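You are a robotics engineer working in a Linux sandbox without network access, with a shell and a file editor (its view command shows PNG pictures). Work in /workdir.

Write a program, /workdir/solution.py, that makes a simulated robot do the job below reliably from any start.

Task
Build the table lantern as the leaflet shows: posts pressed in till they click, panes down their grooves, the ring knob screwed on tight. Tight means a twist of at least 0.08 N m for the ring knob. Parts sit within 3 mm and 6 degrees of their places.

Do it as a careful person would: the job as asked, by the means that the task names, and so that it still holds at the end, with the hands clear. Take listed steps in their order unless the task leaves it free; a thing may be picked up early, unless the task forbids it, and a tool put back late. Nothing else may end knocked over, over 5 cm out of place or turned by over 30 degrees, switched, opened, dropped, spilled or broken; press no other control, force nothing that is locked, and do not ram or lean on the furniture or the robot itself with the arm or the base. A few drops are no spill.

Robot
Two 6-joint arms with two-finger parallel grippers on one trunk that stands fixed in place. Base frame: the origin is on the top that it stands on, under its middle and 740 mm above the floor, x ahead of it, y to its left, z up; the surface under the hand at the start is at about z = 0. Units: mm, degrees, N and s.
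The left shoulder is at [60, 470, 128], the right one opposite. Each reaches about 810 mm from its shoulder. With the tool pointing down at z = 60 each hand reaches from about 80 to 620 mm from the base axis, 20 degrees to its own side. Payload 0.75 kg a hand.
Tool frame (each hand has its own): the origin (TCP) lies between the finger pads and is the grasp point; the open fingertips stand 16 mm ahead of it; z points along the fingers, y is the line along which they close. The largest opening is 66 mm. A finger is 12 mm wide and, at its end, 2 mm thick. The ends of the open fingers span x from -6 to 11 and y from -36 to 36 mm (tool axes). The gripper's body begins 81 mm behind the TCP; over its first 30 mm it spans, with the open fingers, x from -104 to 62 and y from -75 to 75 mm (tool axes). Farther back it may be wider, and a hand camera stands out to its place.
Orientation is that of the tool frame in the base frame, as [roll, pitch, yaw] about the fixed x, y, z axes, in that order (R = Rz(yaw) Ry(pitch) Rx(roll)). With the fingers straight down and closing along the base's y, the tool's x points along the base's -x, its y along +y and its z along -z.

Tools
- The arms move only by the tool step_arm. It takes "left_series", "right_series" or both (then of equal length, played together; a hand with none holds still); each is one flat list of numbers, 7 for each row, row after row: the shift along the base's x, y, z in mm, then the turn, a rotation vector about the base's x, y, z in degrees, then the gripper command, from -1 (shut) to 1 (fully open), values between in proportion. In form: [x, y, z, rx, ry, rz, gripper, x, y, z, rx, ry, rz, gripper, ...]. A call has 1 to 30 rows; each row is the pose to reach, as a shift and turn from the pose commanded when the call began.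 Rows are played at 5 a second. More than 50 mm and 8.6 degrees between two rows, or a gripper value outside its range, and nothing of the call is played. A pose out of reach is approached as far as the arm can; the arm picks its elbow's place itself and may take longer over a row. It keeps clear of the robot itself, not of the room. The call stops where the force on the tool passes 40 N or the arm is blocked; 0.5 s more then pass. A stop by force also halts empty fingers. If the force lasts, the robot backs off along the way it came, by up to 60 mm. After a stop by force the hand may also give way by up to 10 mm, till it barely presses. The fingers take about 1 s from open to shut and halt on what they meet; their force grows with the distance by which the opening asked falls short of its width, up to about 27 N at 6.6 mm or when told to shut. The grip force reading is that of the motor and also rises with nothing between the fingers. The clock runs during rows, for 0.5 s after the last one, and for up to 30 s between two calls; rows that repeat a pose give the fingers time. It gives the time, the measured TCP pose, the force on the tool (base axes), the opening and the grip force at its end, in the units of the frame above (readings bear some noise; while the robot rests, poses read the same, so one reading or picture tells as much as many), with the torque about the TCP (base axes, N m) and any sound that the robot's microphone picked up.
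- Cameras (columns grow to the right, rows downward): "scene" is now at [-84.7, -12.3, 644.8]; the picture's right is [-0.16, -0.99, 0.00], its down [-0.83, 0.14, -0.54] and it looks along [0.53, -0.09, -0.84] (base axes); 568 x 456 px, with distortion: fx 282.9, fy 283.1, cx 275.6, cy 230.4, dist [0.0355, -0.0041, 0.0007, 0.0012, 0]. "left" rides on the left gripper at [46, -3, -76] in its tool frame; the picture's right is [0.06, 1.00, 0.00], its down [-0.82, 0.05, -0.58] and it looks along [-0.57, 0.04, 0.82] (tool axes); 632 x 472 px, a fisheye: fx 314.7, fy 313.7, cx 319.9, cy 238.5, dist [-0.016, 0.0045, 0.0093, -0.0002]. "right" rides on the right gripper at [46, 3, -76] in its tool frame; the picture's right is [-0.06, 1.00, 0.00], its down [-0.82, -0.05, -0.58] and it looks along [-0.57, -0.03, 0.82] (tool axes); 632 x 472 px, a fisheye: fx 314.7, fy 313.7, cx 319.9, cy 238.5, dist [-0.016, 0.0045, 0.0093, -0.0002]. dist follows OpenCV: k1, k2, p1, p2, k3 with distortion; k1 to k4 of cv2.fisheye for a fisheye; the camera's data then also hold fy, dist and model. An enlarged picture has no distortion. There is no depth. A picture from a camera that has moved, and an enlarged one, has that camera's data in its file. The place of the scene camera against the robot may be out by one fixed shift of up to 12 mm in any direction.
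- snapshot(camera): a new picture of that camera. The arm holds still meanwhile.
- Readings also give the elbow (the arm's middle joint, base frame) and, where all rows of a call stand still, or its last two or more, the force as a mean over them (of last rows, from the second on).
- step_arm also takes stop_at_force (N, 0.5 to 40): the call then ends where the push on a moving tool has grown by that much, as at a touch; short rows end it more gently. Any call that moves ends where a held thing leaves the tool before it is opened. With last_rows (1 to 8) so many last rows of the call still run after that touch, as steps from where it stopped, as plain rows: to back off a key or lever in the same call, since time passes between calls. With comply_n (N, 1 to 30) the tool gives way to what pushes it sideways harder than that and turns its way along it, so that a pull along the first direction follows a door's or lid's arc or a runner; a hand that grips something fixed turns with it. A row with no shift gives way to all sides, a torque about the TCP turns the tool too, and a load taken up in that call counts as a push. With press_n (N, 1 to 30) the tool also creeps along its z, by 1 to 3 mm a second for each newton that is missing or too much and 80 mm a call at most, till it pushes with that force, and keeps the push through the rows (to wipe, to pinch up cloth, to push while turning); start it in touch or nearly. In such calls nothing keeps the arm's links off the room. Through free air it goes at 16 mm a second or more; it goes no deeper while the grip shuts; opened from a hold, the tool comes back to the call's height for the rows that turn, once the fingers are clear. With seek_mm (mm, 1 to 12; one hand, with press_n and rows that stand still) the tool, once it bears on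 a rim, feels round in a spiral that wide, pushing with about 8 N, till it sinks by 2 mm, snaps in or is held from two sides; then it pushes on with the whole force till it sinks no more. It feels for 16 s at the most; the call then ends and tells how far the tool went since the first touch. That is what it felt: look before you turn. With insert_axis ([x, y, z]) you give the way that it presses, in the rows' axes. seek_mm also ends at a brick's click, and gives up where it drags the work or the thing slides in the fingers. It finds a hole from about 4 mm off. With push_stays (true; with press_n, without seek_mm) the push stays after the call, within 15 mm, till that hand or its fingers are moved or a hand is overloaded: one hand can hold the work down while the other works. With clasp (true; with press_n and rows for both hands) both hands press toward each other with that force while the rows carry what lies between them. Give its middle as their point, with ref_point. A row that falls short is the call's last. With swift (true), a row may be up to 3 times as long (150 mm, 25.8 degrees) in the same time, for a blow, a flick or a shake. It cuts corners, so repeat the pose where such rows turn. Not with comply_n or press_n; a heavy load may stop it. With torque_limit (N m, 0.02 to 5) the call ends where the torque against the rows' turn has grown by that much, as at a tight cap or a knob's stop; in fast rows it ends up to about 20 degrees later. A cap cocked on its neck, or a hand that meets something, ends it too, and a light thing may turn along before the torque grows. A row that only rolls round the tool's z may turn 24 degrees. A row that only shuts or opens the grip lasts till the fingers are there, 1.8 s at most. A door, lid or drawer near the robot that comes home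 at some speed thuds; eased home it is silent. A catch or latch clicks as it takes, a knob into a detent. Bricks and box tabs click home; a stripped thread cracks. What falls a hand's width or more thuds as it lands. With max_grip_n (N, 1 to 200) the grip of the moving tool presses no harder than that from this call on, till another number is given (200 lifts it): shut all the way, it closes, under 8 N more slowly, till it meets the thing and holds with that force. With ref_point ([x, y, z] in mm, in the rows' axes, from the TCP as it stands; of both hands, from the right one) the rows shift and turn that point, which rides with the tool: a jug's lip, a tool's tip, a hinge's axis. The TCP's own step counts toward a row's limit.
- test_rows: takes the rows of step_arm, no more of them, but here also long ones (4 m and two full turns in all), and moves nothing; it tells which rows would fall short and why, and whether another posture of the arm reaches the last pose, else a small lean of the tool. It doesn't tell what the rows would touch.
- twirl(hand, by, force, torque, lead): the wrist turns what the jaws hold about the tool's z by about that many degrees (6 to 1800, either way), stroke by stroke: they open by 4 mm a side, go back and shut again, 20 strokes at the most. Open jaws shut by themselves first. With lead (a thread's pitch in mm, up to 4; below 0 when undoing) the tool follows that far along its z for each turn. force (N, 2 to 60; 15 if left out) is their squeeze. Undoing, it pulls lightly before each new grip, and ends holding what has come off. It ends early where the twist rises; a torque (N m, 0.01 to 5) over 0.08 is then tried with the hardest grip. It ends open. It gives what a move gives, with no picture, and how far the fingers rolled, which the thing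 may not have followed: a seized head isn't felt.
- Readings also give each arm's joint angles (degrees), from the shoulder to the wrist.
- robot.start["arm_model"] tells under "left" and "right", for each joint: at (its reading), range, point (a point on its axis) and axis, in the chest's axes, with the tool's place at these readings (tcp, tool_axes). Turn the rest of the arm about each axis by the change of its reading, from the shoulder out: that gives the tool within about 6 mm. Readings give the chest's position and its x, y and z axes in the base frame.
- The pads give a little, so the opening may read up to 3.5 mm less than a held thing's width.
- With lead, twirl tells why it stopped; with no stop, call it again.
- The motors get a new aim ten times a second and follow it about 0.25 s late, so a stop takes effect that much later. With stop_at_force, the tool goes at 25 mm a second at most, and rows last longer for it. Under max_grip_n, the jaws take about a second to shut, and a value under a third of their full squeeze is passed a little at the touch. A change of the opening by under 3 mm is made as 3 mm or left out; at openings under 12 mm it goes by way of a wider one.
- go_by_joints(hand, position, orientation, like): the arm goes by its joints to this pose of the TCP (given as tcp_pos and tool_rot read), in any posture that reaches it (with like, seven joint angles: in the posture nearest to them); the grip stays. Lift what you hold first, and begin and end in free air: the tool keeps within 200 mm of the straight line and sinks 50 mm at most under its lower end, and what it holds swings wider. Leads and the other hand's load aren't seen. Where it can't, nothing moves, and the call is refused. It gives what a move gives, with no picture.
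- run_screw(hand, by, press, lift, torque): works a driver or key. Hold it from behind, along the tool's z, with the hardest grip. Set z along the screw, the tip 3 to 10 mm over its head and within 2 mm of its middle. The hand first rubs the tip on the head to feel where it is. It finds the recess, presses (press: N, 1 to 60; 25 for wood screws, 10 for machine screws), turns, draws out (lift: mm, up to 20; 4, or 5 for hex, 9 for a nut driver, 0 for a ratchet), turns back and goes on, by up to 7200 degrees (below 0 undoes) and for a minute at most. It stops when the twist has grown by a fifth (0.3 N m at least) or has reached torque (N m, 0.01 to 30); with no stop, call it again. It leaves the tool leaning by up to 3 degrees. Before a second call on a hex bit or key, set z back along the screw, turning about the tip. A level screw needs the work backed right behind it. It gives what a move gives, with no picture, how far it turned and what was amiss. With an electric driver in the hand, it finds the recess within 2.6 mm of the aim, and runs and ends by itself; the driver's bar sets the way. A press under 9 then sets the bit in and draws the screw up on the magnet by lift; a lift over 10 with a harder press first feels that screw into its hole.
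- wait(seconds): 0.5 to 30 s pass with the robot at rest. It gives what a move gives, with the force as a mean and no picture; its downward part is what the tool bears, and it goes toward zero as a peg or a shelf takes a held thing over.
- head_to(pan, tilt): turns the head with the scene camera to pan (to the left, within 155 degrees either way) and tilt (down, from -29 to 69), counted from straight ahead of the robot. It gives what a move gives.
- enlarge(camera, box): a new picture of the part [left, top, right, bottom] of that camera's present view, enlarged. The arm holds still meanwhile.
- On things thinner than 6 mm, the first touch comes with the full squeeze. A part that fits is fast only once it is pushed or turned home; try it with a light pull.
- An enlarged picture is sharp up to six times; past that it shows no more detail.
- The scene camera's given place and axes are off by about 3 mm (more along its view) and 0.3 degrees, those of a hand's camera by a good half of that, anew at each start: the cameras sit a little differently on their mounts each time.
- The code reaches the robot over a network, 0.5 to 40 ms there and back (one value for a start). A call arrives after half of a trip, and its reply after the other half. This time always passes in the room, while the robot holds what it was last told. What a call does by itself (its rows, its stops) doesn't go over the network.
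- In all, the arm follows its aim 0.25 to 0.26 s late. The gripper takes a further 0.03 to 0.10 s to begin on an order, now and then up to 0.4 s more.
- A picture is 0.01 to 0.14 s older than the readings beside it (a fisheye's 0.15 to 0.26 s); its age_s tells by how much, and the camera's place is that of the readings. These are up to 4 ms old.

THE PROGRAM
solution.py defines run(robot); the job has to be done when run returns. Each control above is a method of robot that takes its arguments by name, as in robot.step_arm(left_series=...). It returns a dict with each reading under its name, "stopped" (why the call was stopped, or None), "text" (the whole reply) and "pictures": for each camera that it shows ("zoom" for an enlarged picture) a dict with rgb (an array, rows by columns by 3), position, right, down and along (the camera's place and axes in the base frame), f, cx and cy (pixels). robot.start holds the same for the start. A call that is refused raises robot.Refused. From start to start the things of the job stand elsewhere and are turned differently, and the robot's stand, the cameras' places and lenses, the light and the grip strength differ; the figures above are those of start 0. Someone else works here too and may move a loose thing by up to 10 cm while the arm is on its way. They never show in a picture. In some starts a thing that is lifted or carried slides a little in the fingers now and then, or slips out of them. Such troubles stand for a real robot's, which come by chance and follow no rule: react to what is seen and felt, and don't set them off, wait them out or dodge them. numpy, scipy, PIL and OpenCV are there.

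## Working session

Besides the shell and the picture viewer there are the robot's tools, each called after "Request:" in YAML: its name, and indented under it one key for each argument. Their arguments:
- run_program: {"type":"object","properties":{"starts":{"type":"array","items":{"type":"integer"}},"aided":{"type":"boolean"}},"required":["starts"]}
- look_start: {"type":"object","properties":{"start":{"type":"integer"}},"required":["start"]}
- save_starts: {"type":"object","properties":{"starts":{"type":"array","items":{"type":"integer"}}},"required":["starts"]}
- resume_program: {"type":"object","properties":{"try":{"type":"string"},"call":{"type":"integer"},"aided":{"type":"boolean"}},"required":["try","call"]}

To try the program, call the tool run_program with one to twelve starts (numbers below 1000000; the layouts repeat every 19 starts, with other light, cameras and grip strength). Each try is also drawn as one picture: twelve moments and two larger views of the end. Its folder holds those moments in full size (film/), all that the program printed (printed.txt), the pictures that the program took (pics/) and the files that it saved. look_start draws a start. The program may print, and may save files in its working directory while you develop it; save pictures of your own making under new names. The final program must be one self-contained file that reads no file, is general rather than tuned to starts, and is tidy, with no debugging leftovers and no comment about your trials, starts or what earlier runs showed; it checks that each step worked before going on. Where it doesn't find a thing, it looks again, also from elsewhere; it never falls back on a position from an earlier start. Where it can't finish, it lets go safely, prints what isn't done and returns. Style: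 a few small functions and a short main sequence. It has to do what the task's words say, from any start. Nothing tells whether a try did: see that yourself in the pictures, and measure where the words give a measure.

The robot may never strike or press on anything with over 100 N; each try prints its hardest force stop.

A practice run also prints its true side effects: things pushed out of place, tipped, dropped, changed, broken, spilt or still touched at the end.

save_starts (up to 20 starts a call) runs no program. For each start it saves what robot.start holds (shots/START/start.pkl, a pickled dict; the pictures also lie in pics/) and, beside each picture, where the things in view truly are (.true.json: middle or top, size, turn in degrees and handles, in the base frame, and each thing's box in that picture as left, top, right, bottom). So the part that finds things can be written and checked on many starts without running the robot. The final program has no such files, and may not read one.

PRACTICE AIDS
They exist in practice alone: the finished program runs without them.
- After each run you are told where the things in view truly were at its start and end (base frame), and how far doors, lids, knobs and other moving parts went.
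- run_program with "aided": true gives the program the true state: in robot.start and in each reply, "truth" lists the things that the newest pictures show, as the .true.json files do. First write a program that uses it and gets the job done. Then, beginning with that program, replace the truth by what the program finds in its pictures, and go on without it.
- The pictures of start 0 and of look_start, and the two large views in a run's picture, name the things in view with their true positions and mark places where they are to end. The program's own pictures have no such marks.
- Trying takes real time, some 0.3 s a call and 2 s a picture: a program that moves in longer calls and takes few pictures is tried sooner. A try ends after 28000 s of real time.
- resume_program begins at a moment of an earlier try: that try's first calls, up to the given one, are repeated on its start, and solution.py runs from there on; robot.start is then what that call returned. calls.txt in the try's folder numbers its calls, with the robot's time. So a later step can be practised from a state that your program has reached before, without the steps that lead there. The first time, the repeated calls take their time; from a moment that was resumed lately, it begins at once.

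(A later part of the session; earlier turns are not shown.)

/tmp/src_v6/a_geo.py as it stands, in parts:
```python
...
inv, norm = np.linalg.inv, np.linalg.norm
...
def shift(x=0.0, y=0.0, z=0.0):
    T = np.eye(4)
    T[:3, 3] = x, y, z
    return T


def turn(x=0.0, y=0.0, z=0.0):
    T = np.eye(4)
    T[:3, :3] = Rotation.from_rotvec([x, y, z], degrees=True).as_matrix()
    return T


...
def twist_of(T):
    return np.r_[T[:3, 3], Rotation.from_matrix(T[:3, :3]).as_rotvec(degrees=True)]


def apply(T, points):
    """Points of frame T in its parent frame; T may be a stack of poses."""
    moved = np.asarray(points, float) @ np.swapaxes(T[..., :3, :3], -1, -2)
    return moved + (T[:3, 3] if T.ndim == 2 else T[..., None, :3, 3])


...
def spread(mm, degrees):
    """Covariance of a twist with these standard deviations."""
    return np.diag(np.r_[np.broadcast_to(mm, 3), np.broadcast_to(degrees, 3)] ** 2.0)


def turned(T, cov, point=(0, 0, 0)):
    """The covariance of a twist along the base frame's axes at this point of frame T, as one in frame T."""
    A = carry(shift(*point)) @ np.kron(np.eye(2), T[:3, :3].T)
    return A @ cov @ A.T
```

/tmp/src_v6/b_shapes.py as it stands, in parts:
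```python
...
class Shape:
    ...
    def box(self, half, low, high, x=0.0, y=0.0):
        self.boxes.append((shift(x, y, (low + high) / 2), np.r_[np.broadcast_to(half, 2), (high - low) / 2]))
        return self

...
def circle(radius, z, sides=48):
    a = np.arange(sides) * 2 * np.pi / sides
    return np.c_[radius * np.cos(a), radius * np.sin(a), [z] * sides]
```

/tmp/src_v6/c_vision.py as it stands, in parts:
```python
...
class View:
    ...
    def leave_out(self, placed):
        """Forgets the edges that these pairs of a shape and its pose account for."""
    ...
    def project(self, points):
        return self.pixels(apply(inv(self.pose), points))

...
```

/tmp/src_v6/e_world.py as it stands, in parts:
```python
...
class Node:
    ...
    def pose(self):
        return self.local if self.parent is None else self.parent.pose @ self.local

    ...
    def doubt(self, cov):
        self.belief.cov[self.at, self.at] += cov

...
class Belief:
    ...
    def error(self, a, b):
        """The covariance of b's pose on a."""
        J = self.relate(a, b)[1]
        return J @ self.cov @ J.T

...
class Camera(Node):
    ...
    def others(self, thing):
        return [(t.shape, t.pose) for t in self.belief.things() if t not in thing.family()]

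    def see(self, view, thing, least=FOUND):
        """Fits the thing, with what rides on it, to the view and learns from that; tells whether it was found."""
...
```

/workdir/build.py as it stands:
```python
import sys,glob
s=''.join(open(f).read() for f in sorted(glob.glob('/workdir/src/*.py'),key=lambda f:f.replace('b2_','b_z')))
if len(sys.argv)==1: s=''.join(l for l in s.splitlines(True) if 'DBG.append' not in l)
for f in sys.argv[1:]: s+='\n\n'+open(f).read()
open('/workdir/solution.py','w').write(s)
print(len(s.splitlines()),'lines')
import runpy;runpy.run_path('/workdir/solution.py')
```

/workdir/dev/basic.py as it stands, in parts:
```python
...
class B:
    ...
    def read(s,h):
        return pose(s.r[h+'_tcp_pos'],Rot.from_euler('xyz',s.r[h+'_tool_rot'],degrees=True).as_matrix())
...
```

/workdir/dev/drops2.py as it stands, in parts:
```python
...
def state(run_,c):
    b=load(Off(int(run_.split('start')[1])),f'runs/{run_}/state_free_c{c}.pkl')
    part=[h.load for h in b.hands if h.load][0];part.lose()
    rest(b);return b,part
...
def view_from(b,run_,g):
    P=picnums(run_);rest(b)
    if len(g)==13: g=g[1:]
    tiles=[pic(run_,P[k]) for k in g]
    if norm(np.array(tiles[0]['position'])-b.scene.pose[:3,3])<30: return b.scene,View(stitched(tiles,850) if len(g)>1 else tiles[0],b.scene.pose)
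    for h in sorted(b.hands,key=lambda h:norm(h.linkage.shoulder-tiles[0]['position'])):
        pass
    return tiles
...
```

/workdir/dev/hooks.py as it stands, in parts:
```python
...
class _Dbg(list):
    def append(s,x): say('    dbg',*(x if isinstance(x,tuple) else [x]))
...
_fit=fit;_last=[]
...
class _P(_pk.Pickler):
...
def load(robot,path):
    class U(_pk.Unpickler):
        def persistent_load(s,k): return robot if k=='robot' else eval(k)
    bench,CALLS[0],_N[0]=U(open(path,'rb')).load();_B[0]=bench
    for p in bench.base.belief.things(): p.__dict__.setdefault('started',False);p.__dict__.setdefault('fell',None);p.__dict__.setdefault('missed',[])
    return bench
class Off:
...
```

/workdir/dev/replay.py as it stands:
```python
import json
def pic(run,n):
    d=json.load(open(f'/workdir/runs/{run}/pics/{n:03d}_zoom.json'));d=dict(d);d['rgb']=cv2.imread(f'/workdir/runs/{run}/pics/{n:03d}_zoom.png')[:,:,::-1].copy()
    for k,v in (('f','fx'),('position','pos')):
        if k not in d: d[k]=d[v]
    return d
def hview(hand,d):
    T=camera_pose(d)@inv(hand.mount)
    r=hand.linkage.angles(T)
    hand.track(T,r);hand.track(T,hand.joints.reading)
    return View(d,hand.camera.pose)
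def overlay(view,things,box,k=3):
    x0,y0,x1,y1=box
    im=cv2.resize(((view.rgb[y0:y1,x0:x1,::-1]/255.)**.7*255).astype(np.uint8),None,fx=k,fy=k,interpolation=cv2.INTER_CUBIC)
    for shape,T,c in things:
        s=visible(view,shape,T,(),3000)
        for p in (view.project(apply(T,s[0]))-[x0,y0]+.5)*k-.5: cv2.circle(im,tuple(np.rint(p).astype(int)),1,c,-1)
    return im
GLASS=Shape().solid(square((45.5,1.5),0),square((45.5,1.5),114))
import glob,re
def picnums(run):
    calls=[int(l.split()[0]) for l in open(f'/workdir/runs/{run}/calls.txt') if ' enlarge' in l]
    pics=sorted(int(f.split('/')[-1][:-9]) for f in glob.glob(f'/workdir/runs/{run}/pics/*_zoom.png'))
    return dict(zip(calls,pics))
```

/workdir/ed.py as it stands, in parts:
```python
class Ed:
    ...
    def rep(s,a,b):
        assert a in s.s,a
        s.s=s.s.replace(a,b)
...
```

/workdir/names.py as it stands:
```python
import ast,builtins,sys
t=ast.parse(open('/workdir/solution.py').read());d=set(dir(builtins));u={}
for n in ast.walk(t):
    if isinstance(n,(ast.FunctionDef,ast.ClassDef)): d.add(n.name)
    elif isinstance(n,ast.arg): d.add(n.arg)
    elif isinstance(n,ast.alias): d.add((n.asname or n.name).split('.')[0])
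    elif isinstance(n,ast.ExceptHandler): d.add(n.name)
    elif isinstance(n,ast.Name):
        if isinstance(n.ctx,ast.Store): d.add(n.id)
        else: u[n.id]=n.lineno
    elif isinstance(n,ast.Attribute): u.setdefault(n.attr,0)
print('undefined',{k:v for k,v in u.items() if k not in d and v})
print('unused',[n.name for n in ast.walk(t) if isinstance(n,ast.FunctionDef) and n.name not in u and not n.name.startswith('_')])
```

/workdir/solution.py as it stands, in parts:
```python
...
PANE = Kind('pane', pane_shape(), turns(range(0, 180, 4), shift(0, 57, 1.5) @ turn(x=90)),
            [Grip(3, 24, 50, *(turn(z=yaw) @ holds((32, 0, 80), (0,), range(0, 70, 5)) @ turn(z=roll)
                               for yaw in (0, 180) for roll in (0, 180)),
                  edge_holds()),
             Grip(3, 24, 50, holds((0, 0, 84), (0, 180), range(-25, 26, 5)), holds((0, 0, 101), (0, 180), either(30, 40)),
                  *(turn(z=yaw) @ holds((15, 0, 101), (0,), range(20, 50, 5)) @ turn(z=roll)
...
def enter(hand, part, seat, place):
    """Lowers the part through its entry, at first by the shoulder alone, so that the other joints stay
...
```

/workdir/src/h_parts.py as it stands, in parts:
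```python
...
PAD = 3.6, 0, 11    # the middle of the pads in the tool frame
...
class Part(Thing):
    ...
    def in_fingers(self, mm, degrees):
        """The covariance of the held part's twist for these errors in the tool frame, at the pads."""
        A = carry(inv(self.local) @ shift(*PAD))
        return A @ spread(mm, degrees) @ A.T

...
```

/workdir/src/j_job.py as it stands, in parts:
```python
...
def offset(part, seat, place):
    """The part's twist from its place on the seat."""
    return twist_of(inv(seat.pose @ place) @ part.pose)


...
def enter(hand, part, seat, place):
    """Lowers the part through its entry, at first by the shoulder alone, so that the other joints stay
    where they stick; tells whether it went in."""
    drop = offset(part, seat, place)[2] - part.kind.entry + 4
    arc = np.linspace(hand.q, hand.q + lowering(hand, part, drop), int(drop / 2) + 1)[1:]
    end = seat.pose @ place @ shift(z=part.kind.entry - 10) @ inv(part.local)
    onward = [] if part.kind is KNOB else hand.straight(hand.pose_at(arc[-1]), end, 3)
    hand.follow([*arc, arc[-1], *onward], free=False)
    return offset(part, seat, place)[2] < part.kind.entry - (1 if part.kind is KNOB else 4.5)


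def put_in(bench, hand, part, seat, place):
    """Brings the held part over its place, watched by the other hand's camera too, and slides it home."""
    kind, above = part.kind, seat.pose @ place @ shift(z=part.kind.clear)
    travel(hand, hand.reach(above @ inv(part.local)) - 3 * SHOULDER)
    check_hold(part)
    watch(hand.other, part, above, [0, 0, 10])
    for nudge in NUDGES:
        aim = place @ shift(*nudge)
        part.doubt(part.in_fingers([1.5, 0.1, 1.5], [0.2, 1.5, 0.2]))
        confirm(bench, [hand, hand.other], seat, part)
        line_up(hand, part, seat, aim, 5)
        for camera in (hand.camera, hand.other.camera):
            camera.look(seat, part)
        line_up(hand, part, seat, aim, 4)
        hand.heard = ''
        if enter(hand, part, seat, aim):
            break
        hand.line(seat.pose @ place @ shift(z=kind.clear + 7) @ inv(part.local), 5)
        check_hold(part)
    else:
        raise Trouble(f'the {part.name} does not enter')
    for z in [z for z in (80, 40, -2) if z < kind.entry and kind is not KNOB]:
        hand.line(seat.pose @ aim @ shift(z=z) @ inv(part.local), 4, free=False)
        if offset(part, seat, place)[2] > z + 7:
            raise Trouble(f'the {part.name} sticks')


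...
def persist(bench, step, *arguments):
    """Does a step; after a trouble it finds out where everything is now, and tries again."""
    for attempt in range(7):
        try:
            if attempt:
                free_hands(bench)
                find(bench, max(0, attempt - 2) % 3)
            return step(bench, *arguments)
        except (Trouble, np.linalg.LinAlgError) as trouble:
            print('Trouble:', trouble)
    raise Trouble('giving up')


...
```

View /tmp/m.png

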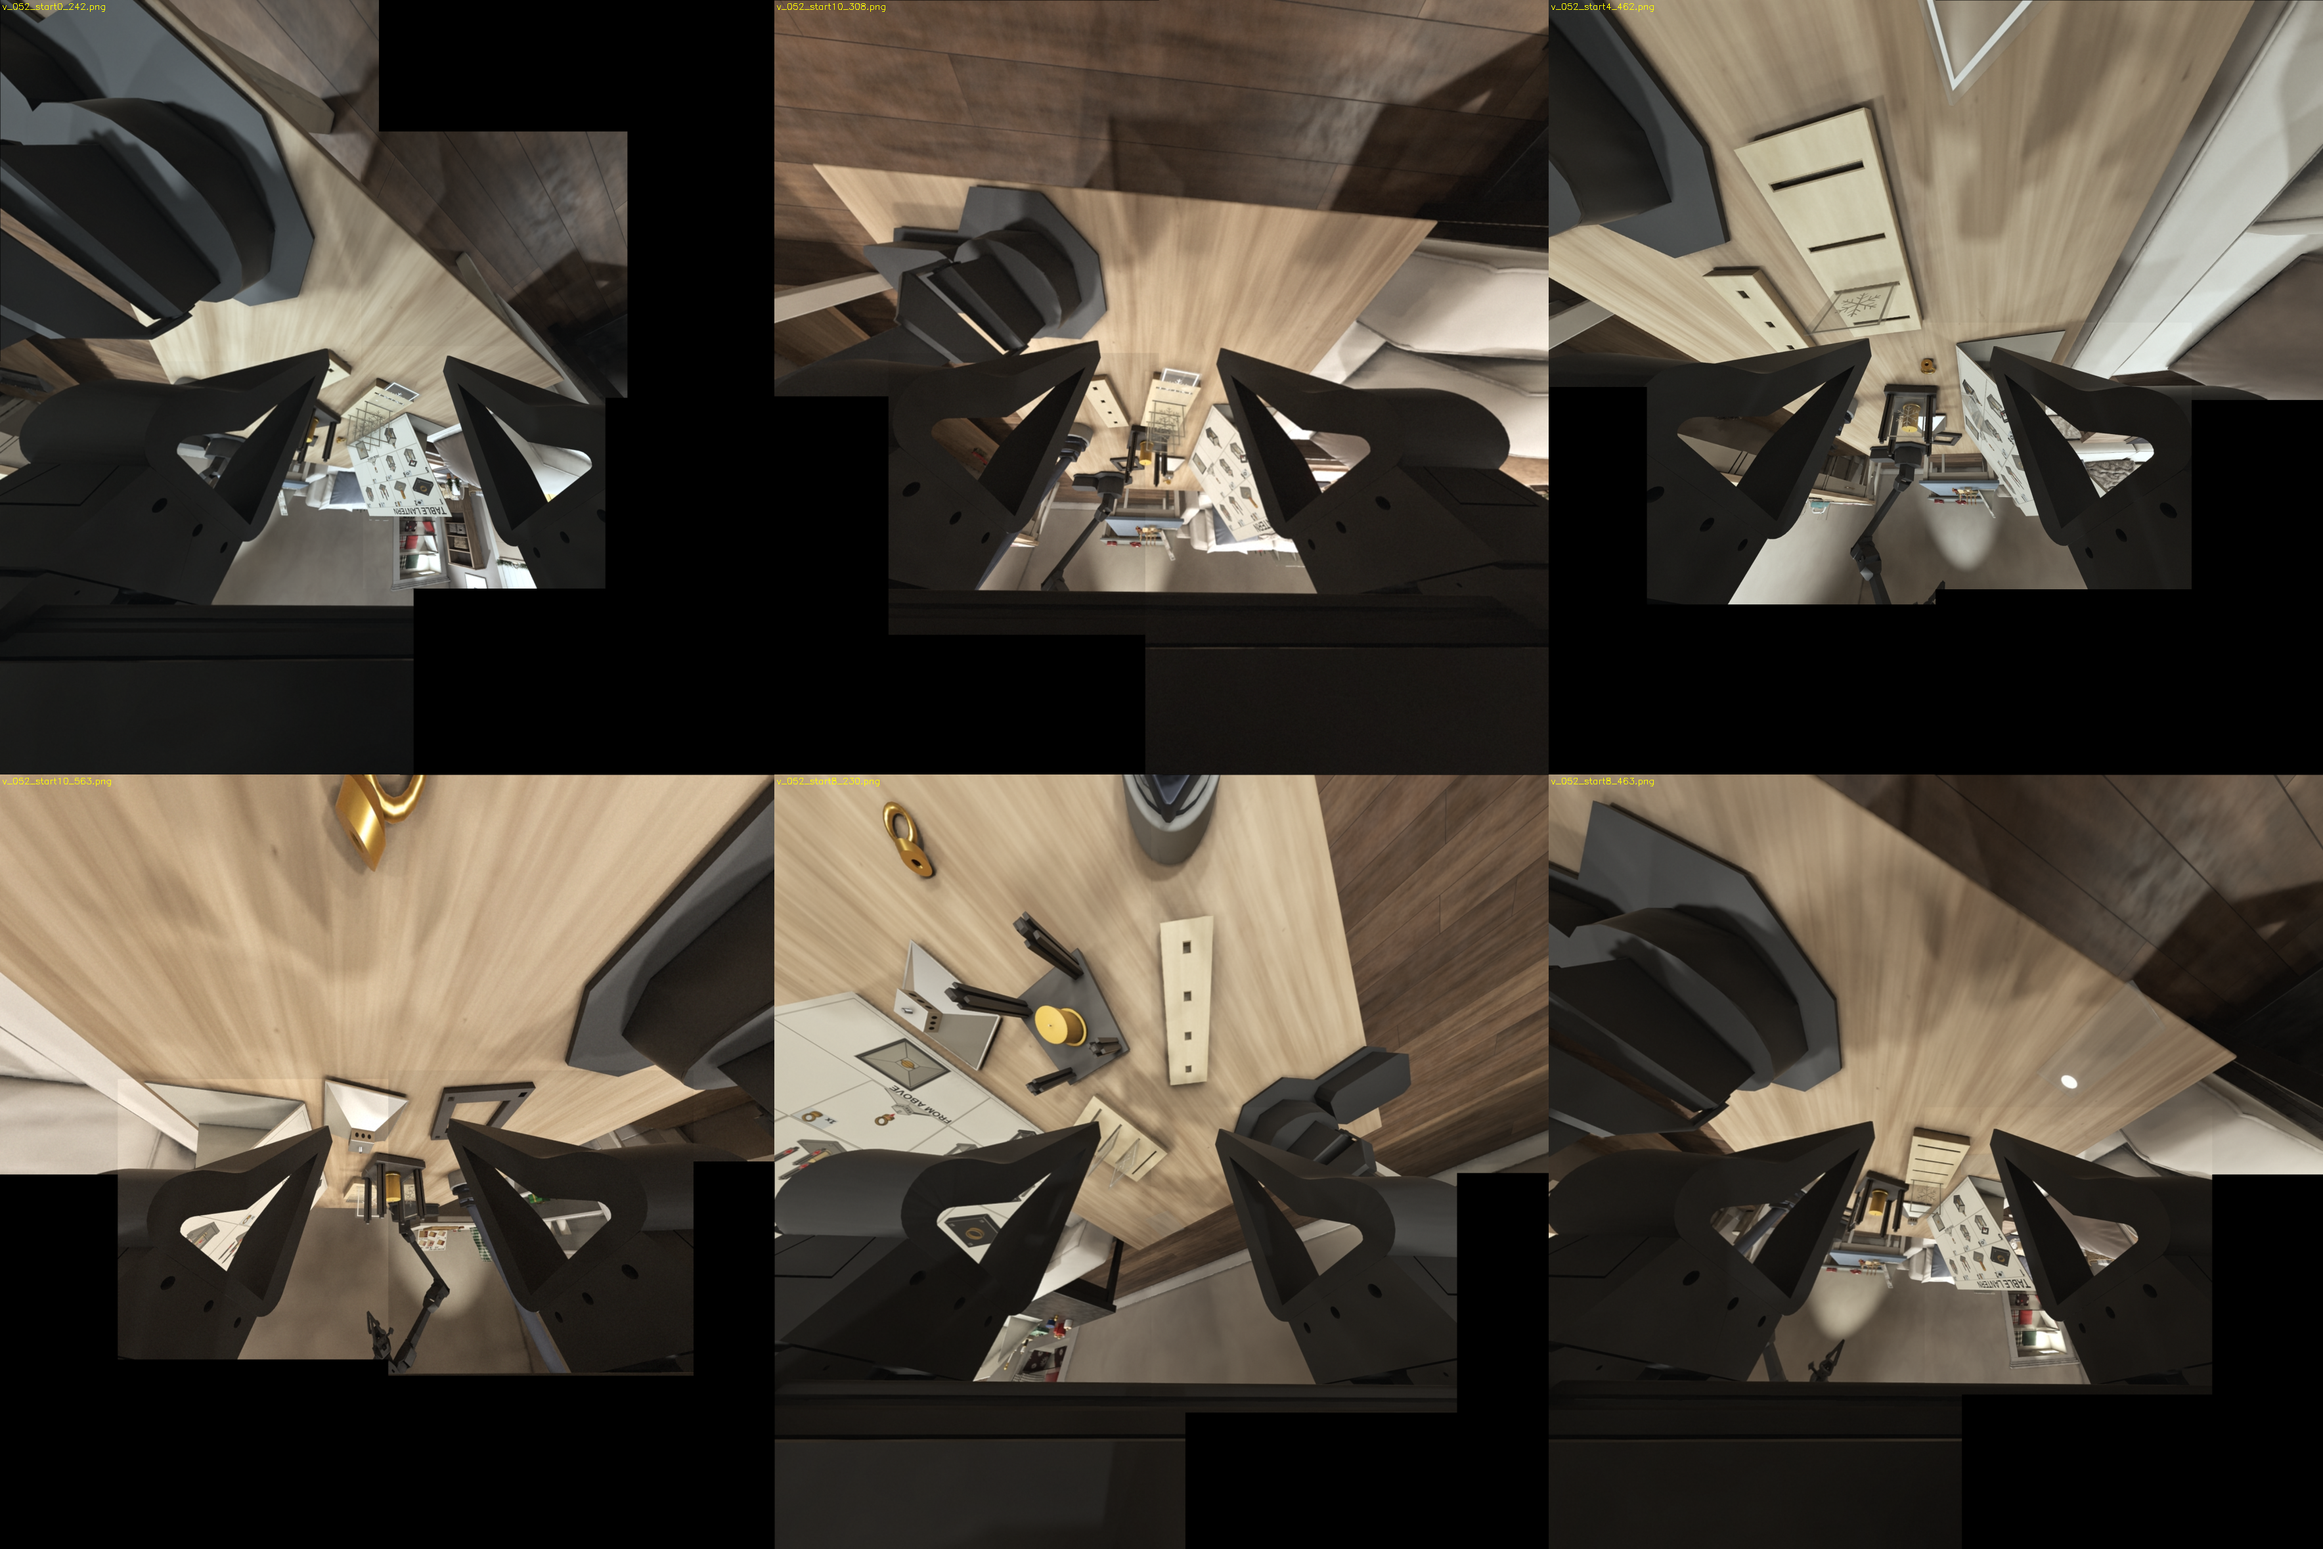

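```bash
cd /workdir && export OMP_NUM_THREADS=1 OPENBLAS_NUM_THREADS=1 && cat > /tmp/b.py <<'EOF'
__name__='x'
exec(open('/workdir/dev/drops2.py').read())
run_='052_start9';P=picnums(run_)
for mm,deg in (([5,.1,5],[.1,6,.1]),([7,.1,7],[.1,7,.1]),([7,.3,7],[2,7,2]),([8,.5,8],[3,8,3]),([10,.5,10],[3,10,3])):
    b=load(Off(9),f'runs/{run_}/state_04p_c177.pkl');part=b.left.load
    part.doubt(part.in_fingers([1.5, 0.1, 1.5], [0.2, 1.5, 0.2]))
    v=hview(b.left,pic(run_,P[180]));cam=b.left.camera
    say=lambda *a:None
    out=[]
    for tries in (2500,10000):
        cov=3*cam.belief.error(cam,part)+spread(.3,.2)+part.in_fingers(mm,deg)
        f=_fit(v,part.shape,part.pose,cov,cam.others(part),tries)
        T=part.local;U=inv(b.left.pose)@f.pose;S=shift(*PAD)
        out.append(('%.2f'%f.score,twist_of(inv(S)@U@inv(T)@S)))
    print(mm,deg,out)
im=overlay(v,[(part.shape,f.pose,(0,255,0))],(0,0,*v.size),1);cv2.imwrite('/tmp/m.png',im)
EOF
python3 /tmp/b.py
```

```text
[5, 0.1, 5] [0.1, 6, 0.1] [('0.27', array([  1.5,  -0.7,   2.2,   0.7, -11.9,  -0.5])), ('0.27', array([-1.4, -0.8,  8.5,  0.7, -8. , -0.5]))]
[7, 0.1, 7] [0.1, 7, 0.1] [('0.27', array([  1.4,  -0.7,   2.1,   0.6, -12.2,  -0.4])), ('0.26', array([-1.8, -0.7,  8.9,  0.6, -8.1, -0.5]))]
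[7, 0.3, 7] [2, 7, 2] [('0.38', array([ 4.8, -1.2,  1.5,  5.5, -8.3, -2.2])), ('0.36', array([ 4.1, -0.8, -3.4,  5.1, -9.5, -1.3]))]
[8, 0.5, 8] [3, 8, 3] [('0.42', array([ 7.1, -1.8,  2.8,  6.5, -2.8, -4. ])), ('0.52', array([ 4.5, -1.9, 11.2,  8.4,  6.6, -3.9]))]
[10, 0.5, 10] [3, 10, 3] [('0.59', array([ 4.5, -2.2, 16.5,  9.6,  9.8, -3.6])), ('0.61', array([ 5.2, -2.5, 17.6,  9.3,  9.2, -3.7]))]
```

View /tmp/m.png

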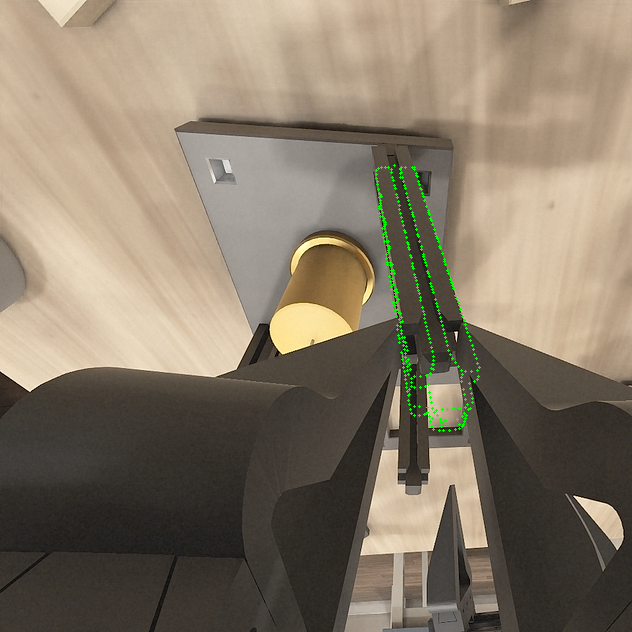

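```bash
cd /workdir && export OMP_NUM_THREADS=1 OPENBLAS_NUM_THREADS=1 && cat > /tmp/c.py <<'EOF'
__name__='x'
exec(open('/workdir/dev/drops2.py').read())
say=lambda *a:None
ims=[]
for run_,c,g,t in (('052_start0',213,range(232,241),(430,307,27)),('052_start10',276,range(298,307),(310,260,27)),('052_start4',427,range(446,458),(385,-20,62)),('052_start10',531,range(553,562),(272,-18,75)),('052_start8',425,range(450,462),(493,280,2))):
    b,part=state(run_,c);cam,v=view_from(b,run_,list(g))
    for p in b.parts[1:4]: b.scene.see(v,p)
    raw=v.edges.copy()
    others=cam.others(part);v.pose=cam.pose;v.leave_out(others)
    off=b.pane_board.pose[:3,3]*0
    best=[]
    R=[shift(*t)@turn(z=a)@turn(x=90)@shift(z=-57) for a in range(0,180,6)]
    for T in R:
        f=_fit(v,part.shape,T,turned(T,spread([8,8,3],[1,1,4]),part.shape.middle),others,400);best.append(f)
    f=max(best,key=lambda f:f.score);print(run_,c,'flat best %.2f n%d'%(f.score,f.count),apply(f.pose,part.shape.middle),'fell',part.fell,flush=True)
    u=v.project(np.array([t],float))[0].astype(int);box=(u[0]-110,u[1]-110,u[0]+110,u[1]+110)
    im=overlay(v,[],box,3)
    for p in (v.edges[:-1]-box[:2]+.5)*3-.5:
        if (p>0).all() and (p<660).all(): cv2.circle(im,tuple(np.rint(p).astype(int)),1,(255,0,0),-1)
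    ims.append(im)
cv2.imwrite('/tmp/m.png',np.vstack([np.hstack(ims[:3]),np.hstack(ims[3:]+ims[:1])]))
EOF
python3 /tmp/c.py
```

```text
052_start0 213 flat best 0.35 n235 [436.9 301.8  27.2] fell [427.7 290.5 193.6]
052_start10 276 flat best 0.37 n283 [306.6 255.9  26. ] fell [272.4 223.9 300.3]
052_start4 427 flat best 0.37 n240 [372.7 -16.5  60.2] fell [285.5   8.9 234. ]
052_start10 531 flat best 0.19 n210 [263.6 -21.1  76. ] fell [255.4 -41.3 245.3]
052_start8 425 flat best 0.16 n210 [504.  252.6   1.9] fell [377.8 231.1 183.2]
```

View /tmp/m.png

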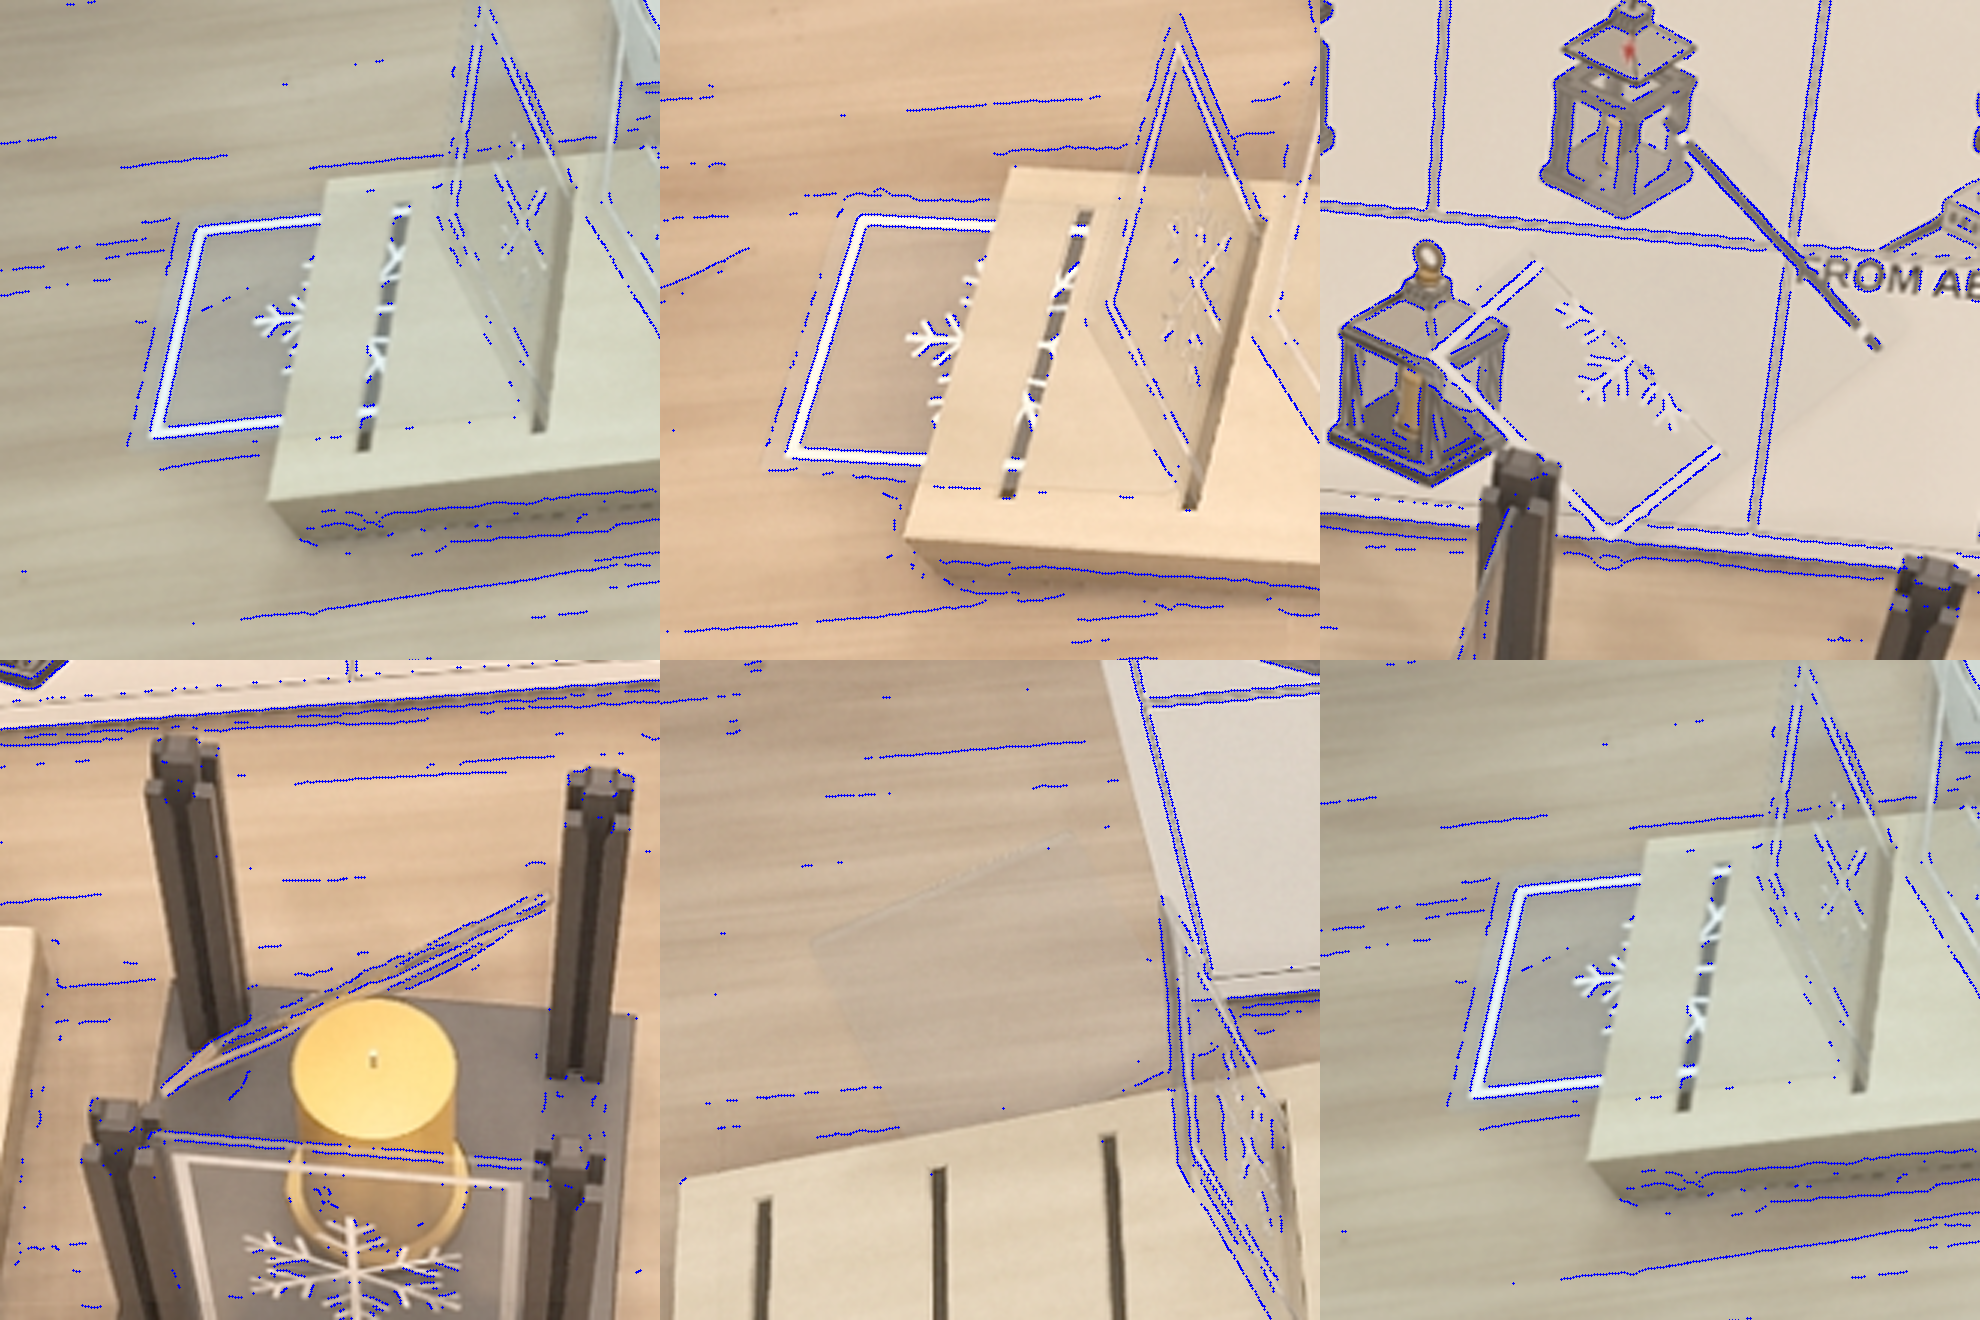

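```bash
cd /workdir && cat > /tmp/e.py <<'EOF'
from ed import Ed
with Ed('src/j_job.py') as e:
    e.rep("drop = offset(part, seat, place)[2] - part.kind.entry + 4","drop = max(offset(part, seat, place)[2] - part.kind.entry + 4, 2)")
    e.rep("""        if offset(part, seat, place)[2] > z + 7:
""","""        if offset(part, seat, place)[2] > z + (14 if kind is PANE else 7):    # a pane slides the last bit by itself
""")
    e.rep("except (Trouble, np.linalg.LinAlgError) as trouble:","except (Trouble, ArithmeticError, LookupError, ValueError) as trouble:")
EOF
PYTHONPATH=. python3 /tmp/e.py; python3 build.py; python3 names.py; diff dev/final_048.py solution.py
```

```text
1886 lines
undefined {}
unused ['run']
1048a1049,1054
> def edge_holds(swing=np.eye(4)):
>     """Tool poses on a pane that have the pads just inside one of its edges, moved by a swing about that edge."""
>     return np.vstack([shift(z=57) @ turn(y=edge) @ shift(z=out) @ swing @ holds((x, 0, -15), (0, 180), range(-40, 41, 20))
>                       for edge, out, along in zip(QUARTERS, (57, 45.5) * 2, (33, 42) * 2) for x in (-along, 0, along)])
> 
> 
1095,1096c1101
<                   *(shift(z=57) @ turn(y=edge) @ holds((x, 0, 31 if edge % 180 else 42), (0, 180), range(-40, 41, 20))
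<                     for edge in QUARTERS for x in (-25, 0, 25) if edge)),
---
>                   edge_holds()),
1109c1114
<              Grip(6, 30, 15, holds((0, 0, 27.8), (0, 180), (0,), (0, 0, 4.5)))], range(0, 360, 20), 9, 9, likeness=0.5)
---
>              Grip(6, 30, 15, holds((0, 0, 27.8), (0, 180), (0,), (0, 0, 4.5)))], QUARTERS, 9, 9, likeness=0.5)
1190c1195
<     easiest = np.argsort(cost)[:min(250, np.isfinite(cost).sum())]
---
>     best = np.argsort(cost)[:min(250, np.isfinite(cost).sum())]
1192c1197
<     room[easiest] = clearance(hand, hand.angles(poses[:, easiest]), grip.balls, ignore).min(0)
---
>     room[best] = clearance(hand, hand.angles(poses[:, best]), grip.balls, ignore).min(0)
1195a1201,1208
> def easiest(hands, costs, task):
>     """The hand and the number of the option with the least cost, given each hand's cost for each option."""
>     if np.min(costs) == np.inf:
>         raise Trouble(f'no hand can {task}')
>     h, i = np.unravel_index(np.argmin(costs), np.shape(costs))
>     return hands[h], i
> 
> 
1338a1352,1358
> def watch(hand, part, T, point):
>     """If it can, takes the hand's camera to see this point of a part at the pose T; a pane only shows its faces."""
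>     yaws = yaw_of(T @ turn(z=90)) + 90 + np.array(either(45, 135, 15)) if part.kind is PANE else range(0, 360, 15)
>     with contextlib.suppress(Trouble):
>         peer(hand, apply(T, point), yaws)
> 
> 
1476,1477c1496,1497
< def grab(part, hold, seen):
<     """Closes the hand on the part, guided by looks at the things in seen."""
---
> def approach(part, hold, seen):
>     """Sets the open fingers round the part, guided by looks at the things in seen."""
1486a1507,1510
> 
> 
> def grab(part, hold, seen):
>     approach(part, hold, seen)
1528,1529c1552,1558
<     giver.camera.look(part)
<     grab(part, hold, [giver] if part.kind is PANE else [part])
---
>     if part.kind is PANE:
>         watch(taker, part, part.pose, part.shape.middle)
>         taker.camera.look(part)
>         grab(part, hold, [giver])
>     else:
>         giver.camera.look(part)
>         grab(part, hold, [part])
1534a1564,1585
> SCOOP = Grip(44, 44, 40, *(edge_holds(turn(x=slant) @ shift(0, -17 * np.sign(slant), 7)) for slant in either(20, 60, 10)))
> 
> 
> def scoop(hands, pane):
>     """Takes a pane that lies too flat for a square grip: one finger reaches under a raised edge,
>     and the pane swings into the grip as it is lifted."""
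>     slant = 6 * (1 - np.abs(SCOOP.holds[:, 1, 1]))
>     hand, i = easiest(hands, [strain(hand, SCOOP, taking(SCOOP, pane.pose @ SCOOP.holds), [pane],
>                                      slant + 3 * pane.misses(hand, SCOOP.holds)) for hand in hands], 'get under the pane')
>     slanted, flat = Hold(hand, SCOOP, SCOOP.holds[i]), edge_holds()
>     pane.missed.append(slanted)
>     if not inspect([hand], pane):
>         raise Trouble('the pane is not where it was expected')
>     approach(pane, slanted, [pane])
>     hand.grip(0)
>     hand.line(shift(z=90) @ hand.pose, 6, free=False)
>     pane.hold = Hold(hand, PANE.grips[0], flat[i % len(flat)])
>     pane.put(hand, inv(pane.hold.pose), spread(0.3, 0.3))
>     pane.doubt(pane.slack())
>     check_hold(pane)
> 
> 
1557,1561c1608,1610
<     costs = np.array([strain(hand, SHUT, shift(z=3) @ poses, [part], np.repeat(cost, len(presses))) for hand in hands])
<     if costs.min() == np.inf:
<         raise Trouble(f'no hand can get at the {part.name}')
<     h, i = np.unravel_index(costs.argmin(), costs.shape)
<     hand, press, move = hands[h], inv(part.pose) @ poses[1, i], moves[i // len(presses)]
---
>     hand, i = easiest(hands, [strain(hand, SHUT, shift(z=3) @ poses, [part], np.repeat(cost, len(presses)))
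>                               for hand in hands], f'get at the {part.name}')
>     press, move = inv(part.pose) @ poses[1, i], moves[i // len(presses)]
1589,1593c1638
<         cost = np.array([strain(hand, grip, ends, [base], -along / 30) for hand in bench.hands])
<         if cost.min() == np.inf:
<             raise Trouble('no hand can move the base')
<         h, i = np.unravel_index(cost.argmin(), cost.shape)
<         hand = bench.hands[h]
---
>         hand, i = easiest(bench.hands, [strain(hand, grip, ends, [base], -along / 30) for hand in bench.hands], 'move the base')
1636c1681
<     drop = offset(part, seat, place)[2] - part.kind.entry + 4
---
>     drop = max(offset(part, seat, place)[2] - part.kind.entry + 4, 2)
1649,1651c1694
<     yaws = yaw_of(above) + np.array(either(45, 135, 15)) if kind is PANE else range(0, 360, 15)
<     with contextlib.suppress(Trouble):
<         peer(hand.other, apply(above, [0, 0, 10]), yaws)
---
>     watch(hand.other, part, above, [0, 0, 10])
1669c1712
<         if offset(part, seat, place)[2] > z + 7:
---
>         if offset(part, seat, place)[2] > z + (14 if kind is PANE else 7):    # a pane slides the last bit by itself
1734a1778,1779
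>         if part.kind is PANE and part.parent is None:
>             scoop(bench.hands, part)
1744,1745c1789,1790
<         if part.kind is KNOB:
<             place = place @ turn(z=hand.reach(seat.pose @ place @ inv(part.local))[5] + 160)
---
>         if part.kind is KNOB:   # square to the roof, with the wrist wound back
>             place = place @ turn(z=(hand.reach(seat.pose @ place @ inv(part.local))[5] + 160) // 90 * 90)
1789c1834
<         except (Trouble, np.linalg.LinAlgError) as trouble:
---
>         except (Trouble, ArithmeticError, LookupError, ValueError) as trouble:
```

```bash
cd /workdir && python3 build.py dev/hooks.py && python3 names.py && tail -22 solution.py | cut -c1-200
```

```text
2029 lines
undefined {}
unused ['offline', 'persistent_id', 'persistent_load']
    Refused=KeyError;clock=0
    def __init__(s,n): s.start=_pk.load(open(f'/workdir/shots/{n}/start.pkl','rb'))
def offline(n):
    import json
    tr=json.load(open(f'/workdir/shots/{n}/pics/000_scene.true.json'))['things'];b=Bench(Off(n))
    for p in b.parts: p.put(None,true_pose([t for t in tr if p.name in t['name']][0]),spread(1,1))
    for h in b.hands: h.joints.reading=np.array([5*h.linkage.signs[0],-35,75,0,110,0.]);h.joints.correct()
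    return b
_Bi=Bench.__init__
def _bi(s,r): _B[0]=s;_Bi(s,r)
Bench.__init__=_bi
_run=run;STATE=None
def go_on(robot,path):
    import glob
    b=load(robot,glob.glob('/workdir/runs/'+path+'*')[0]);steps=[(ps,pl) for ps,pl in places(b) if ps and not any(p.parent in (b.base,b.roof) and norm(p.local[:3,3]-pl[:3,3])<9 for p in b.everything)]
    try: build(b,steps)
    except Trouble as t: print('not done')
    free_hands(b)
def run(robot):
    try: go_on(Counted(robot),STATE) if STATE else _run(Counted(robot))
    except Exception: say(_tb.format_exc());raise
    finally: say('END',_stamp());print('END',_stamp(),'step',_N[0])
```

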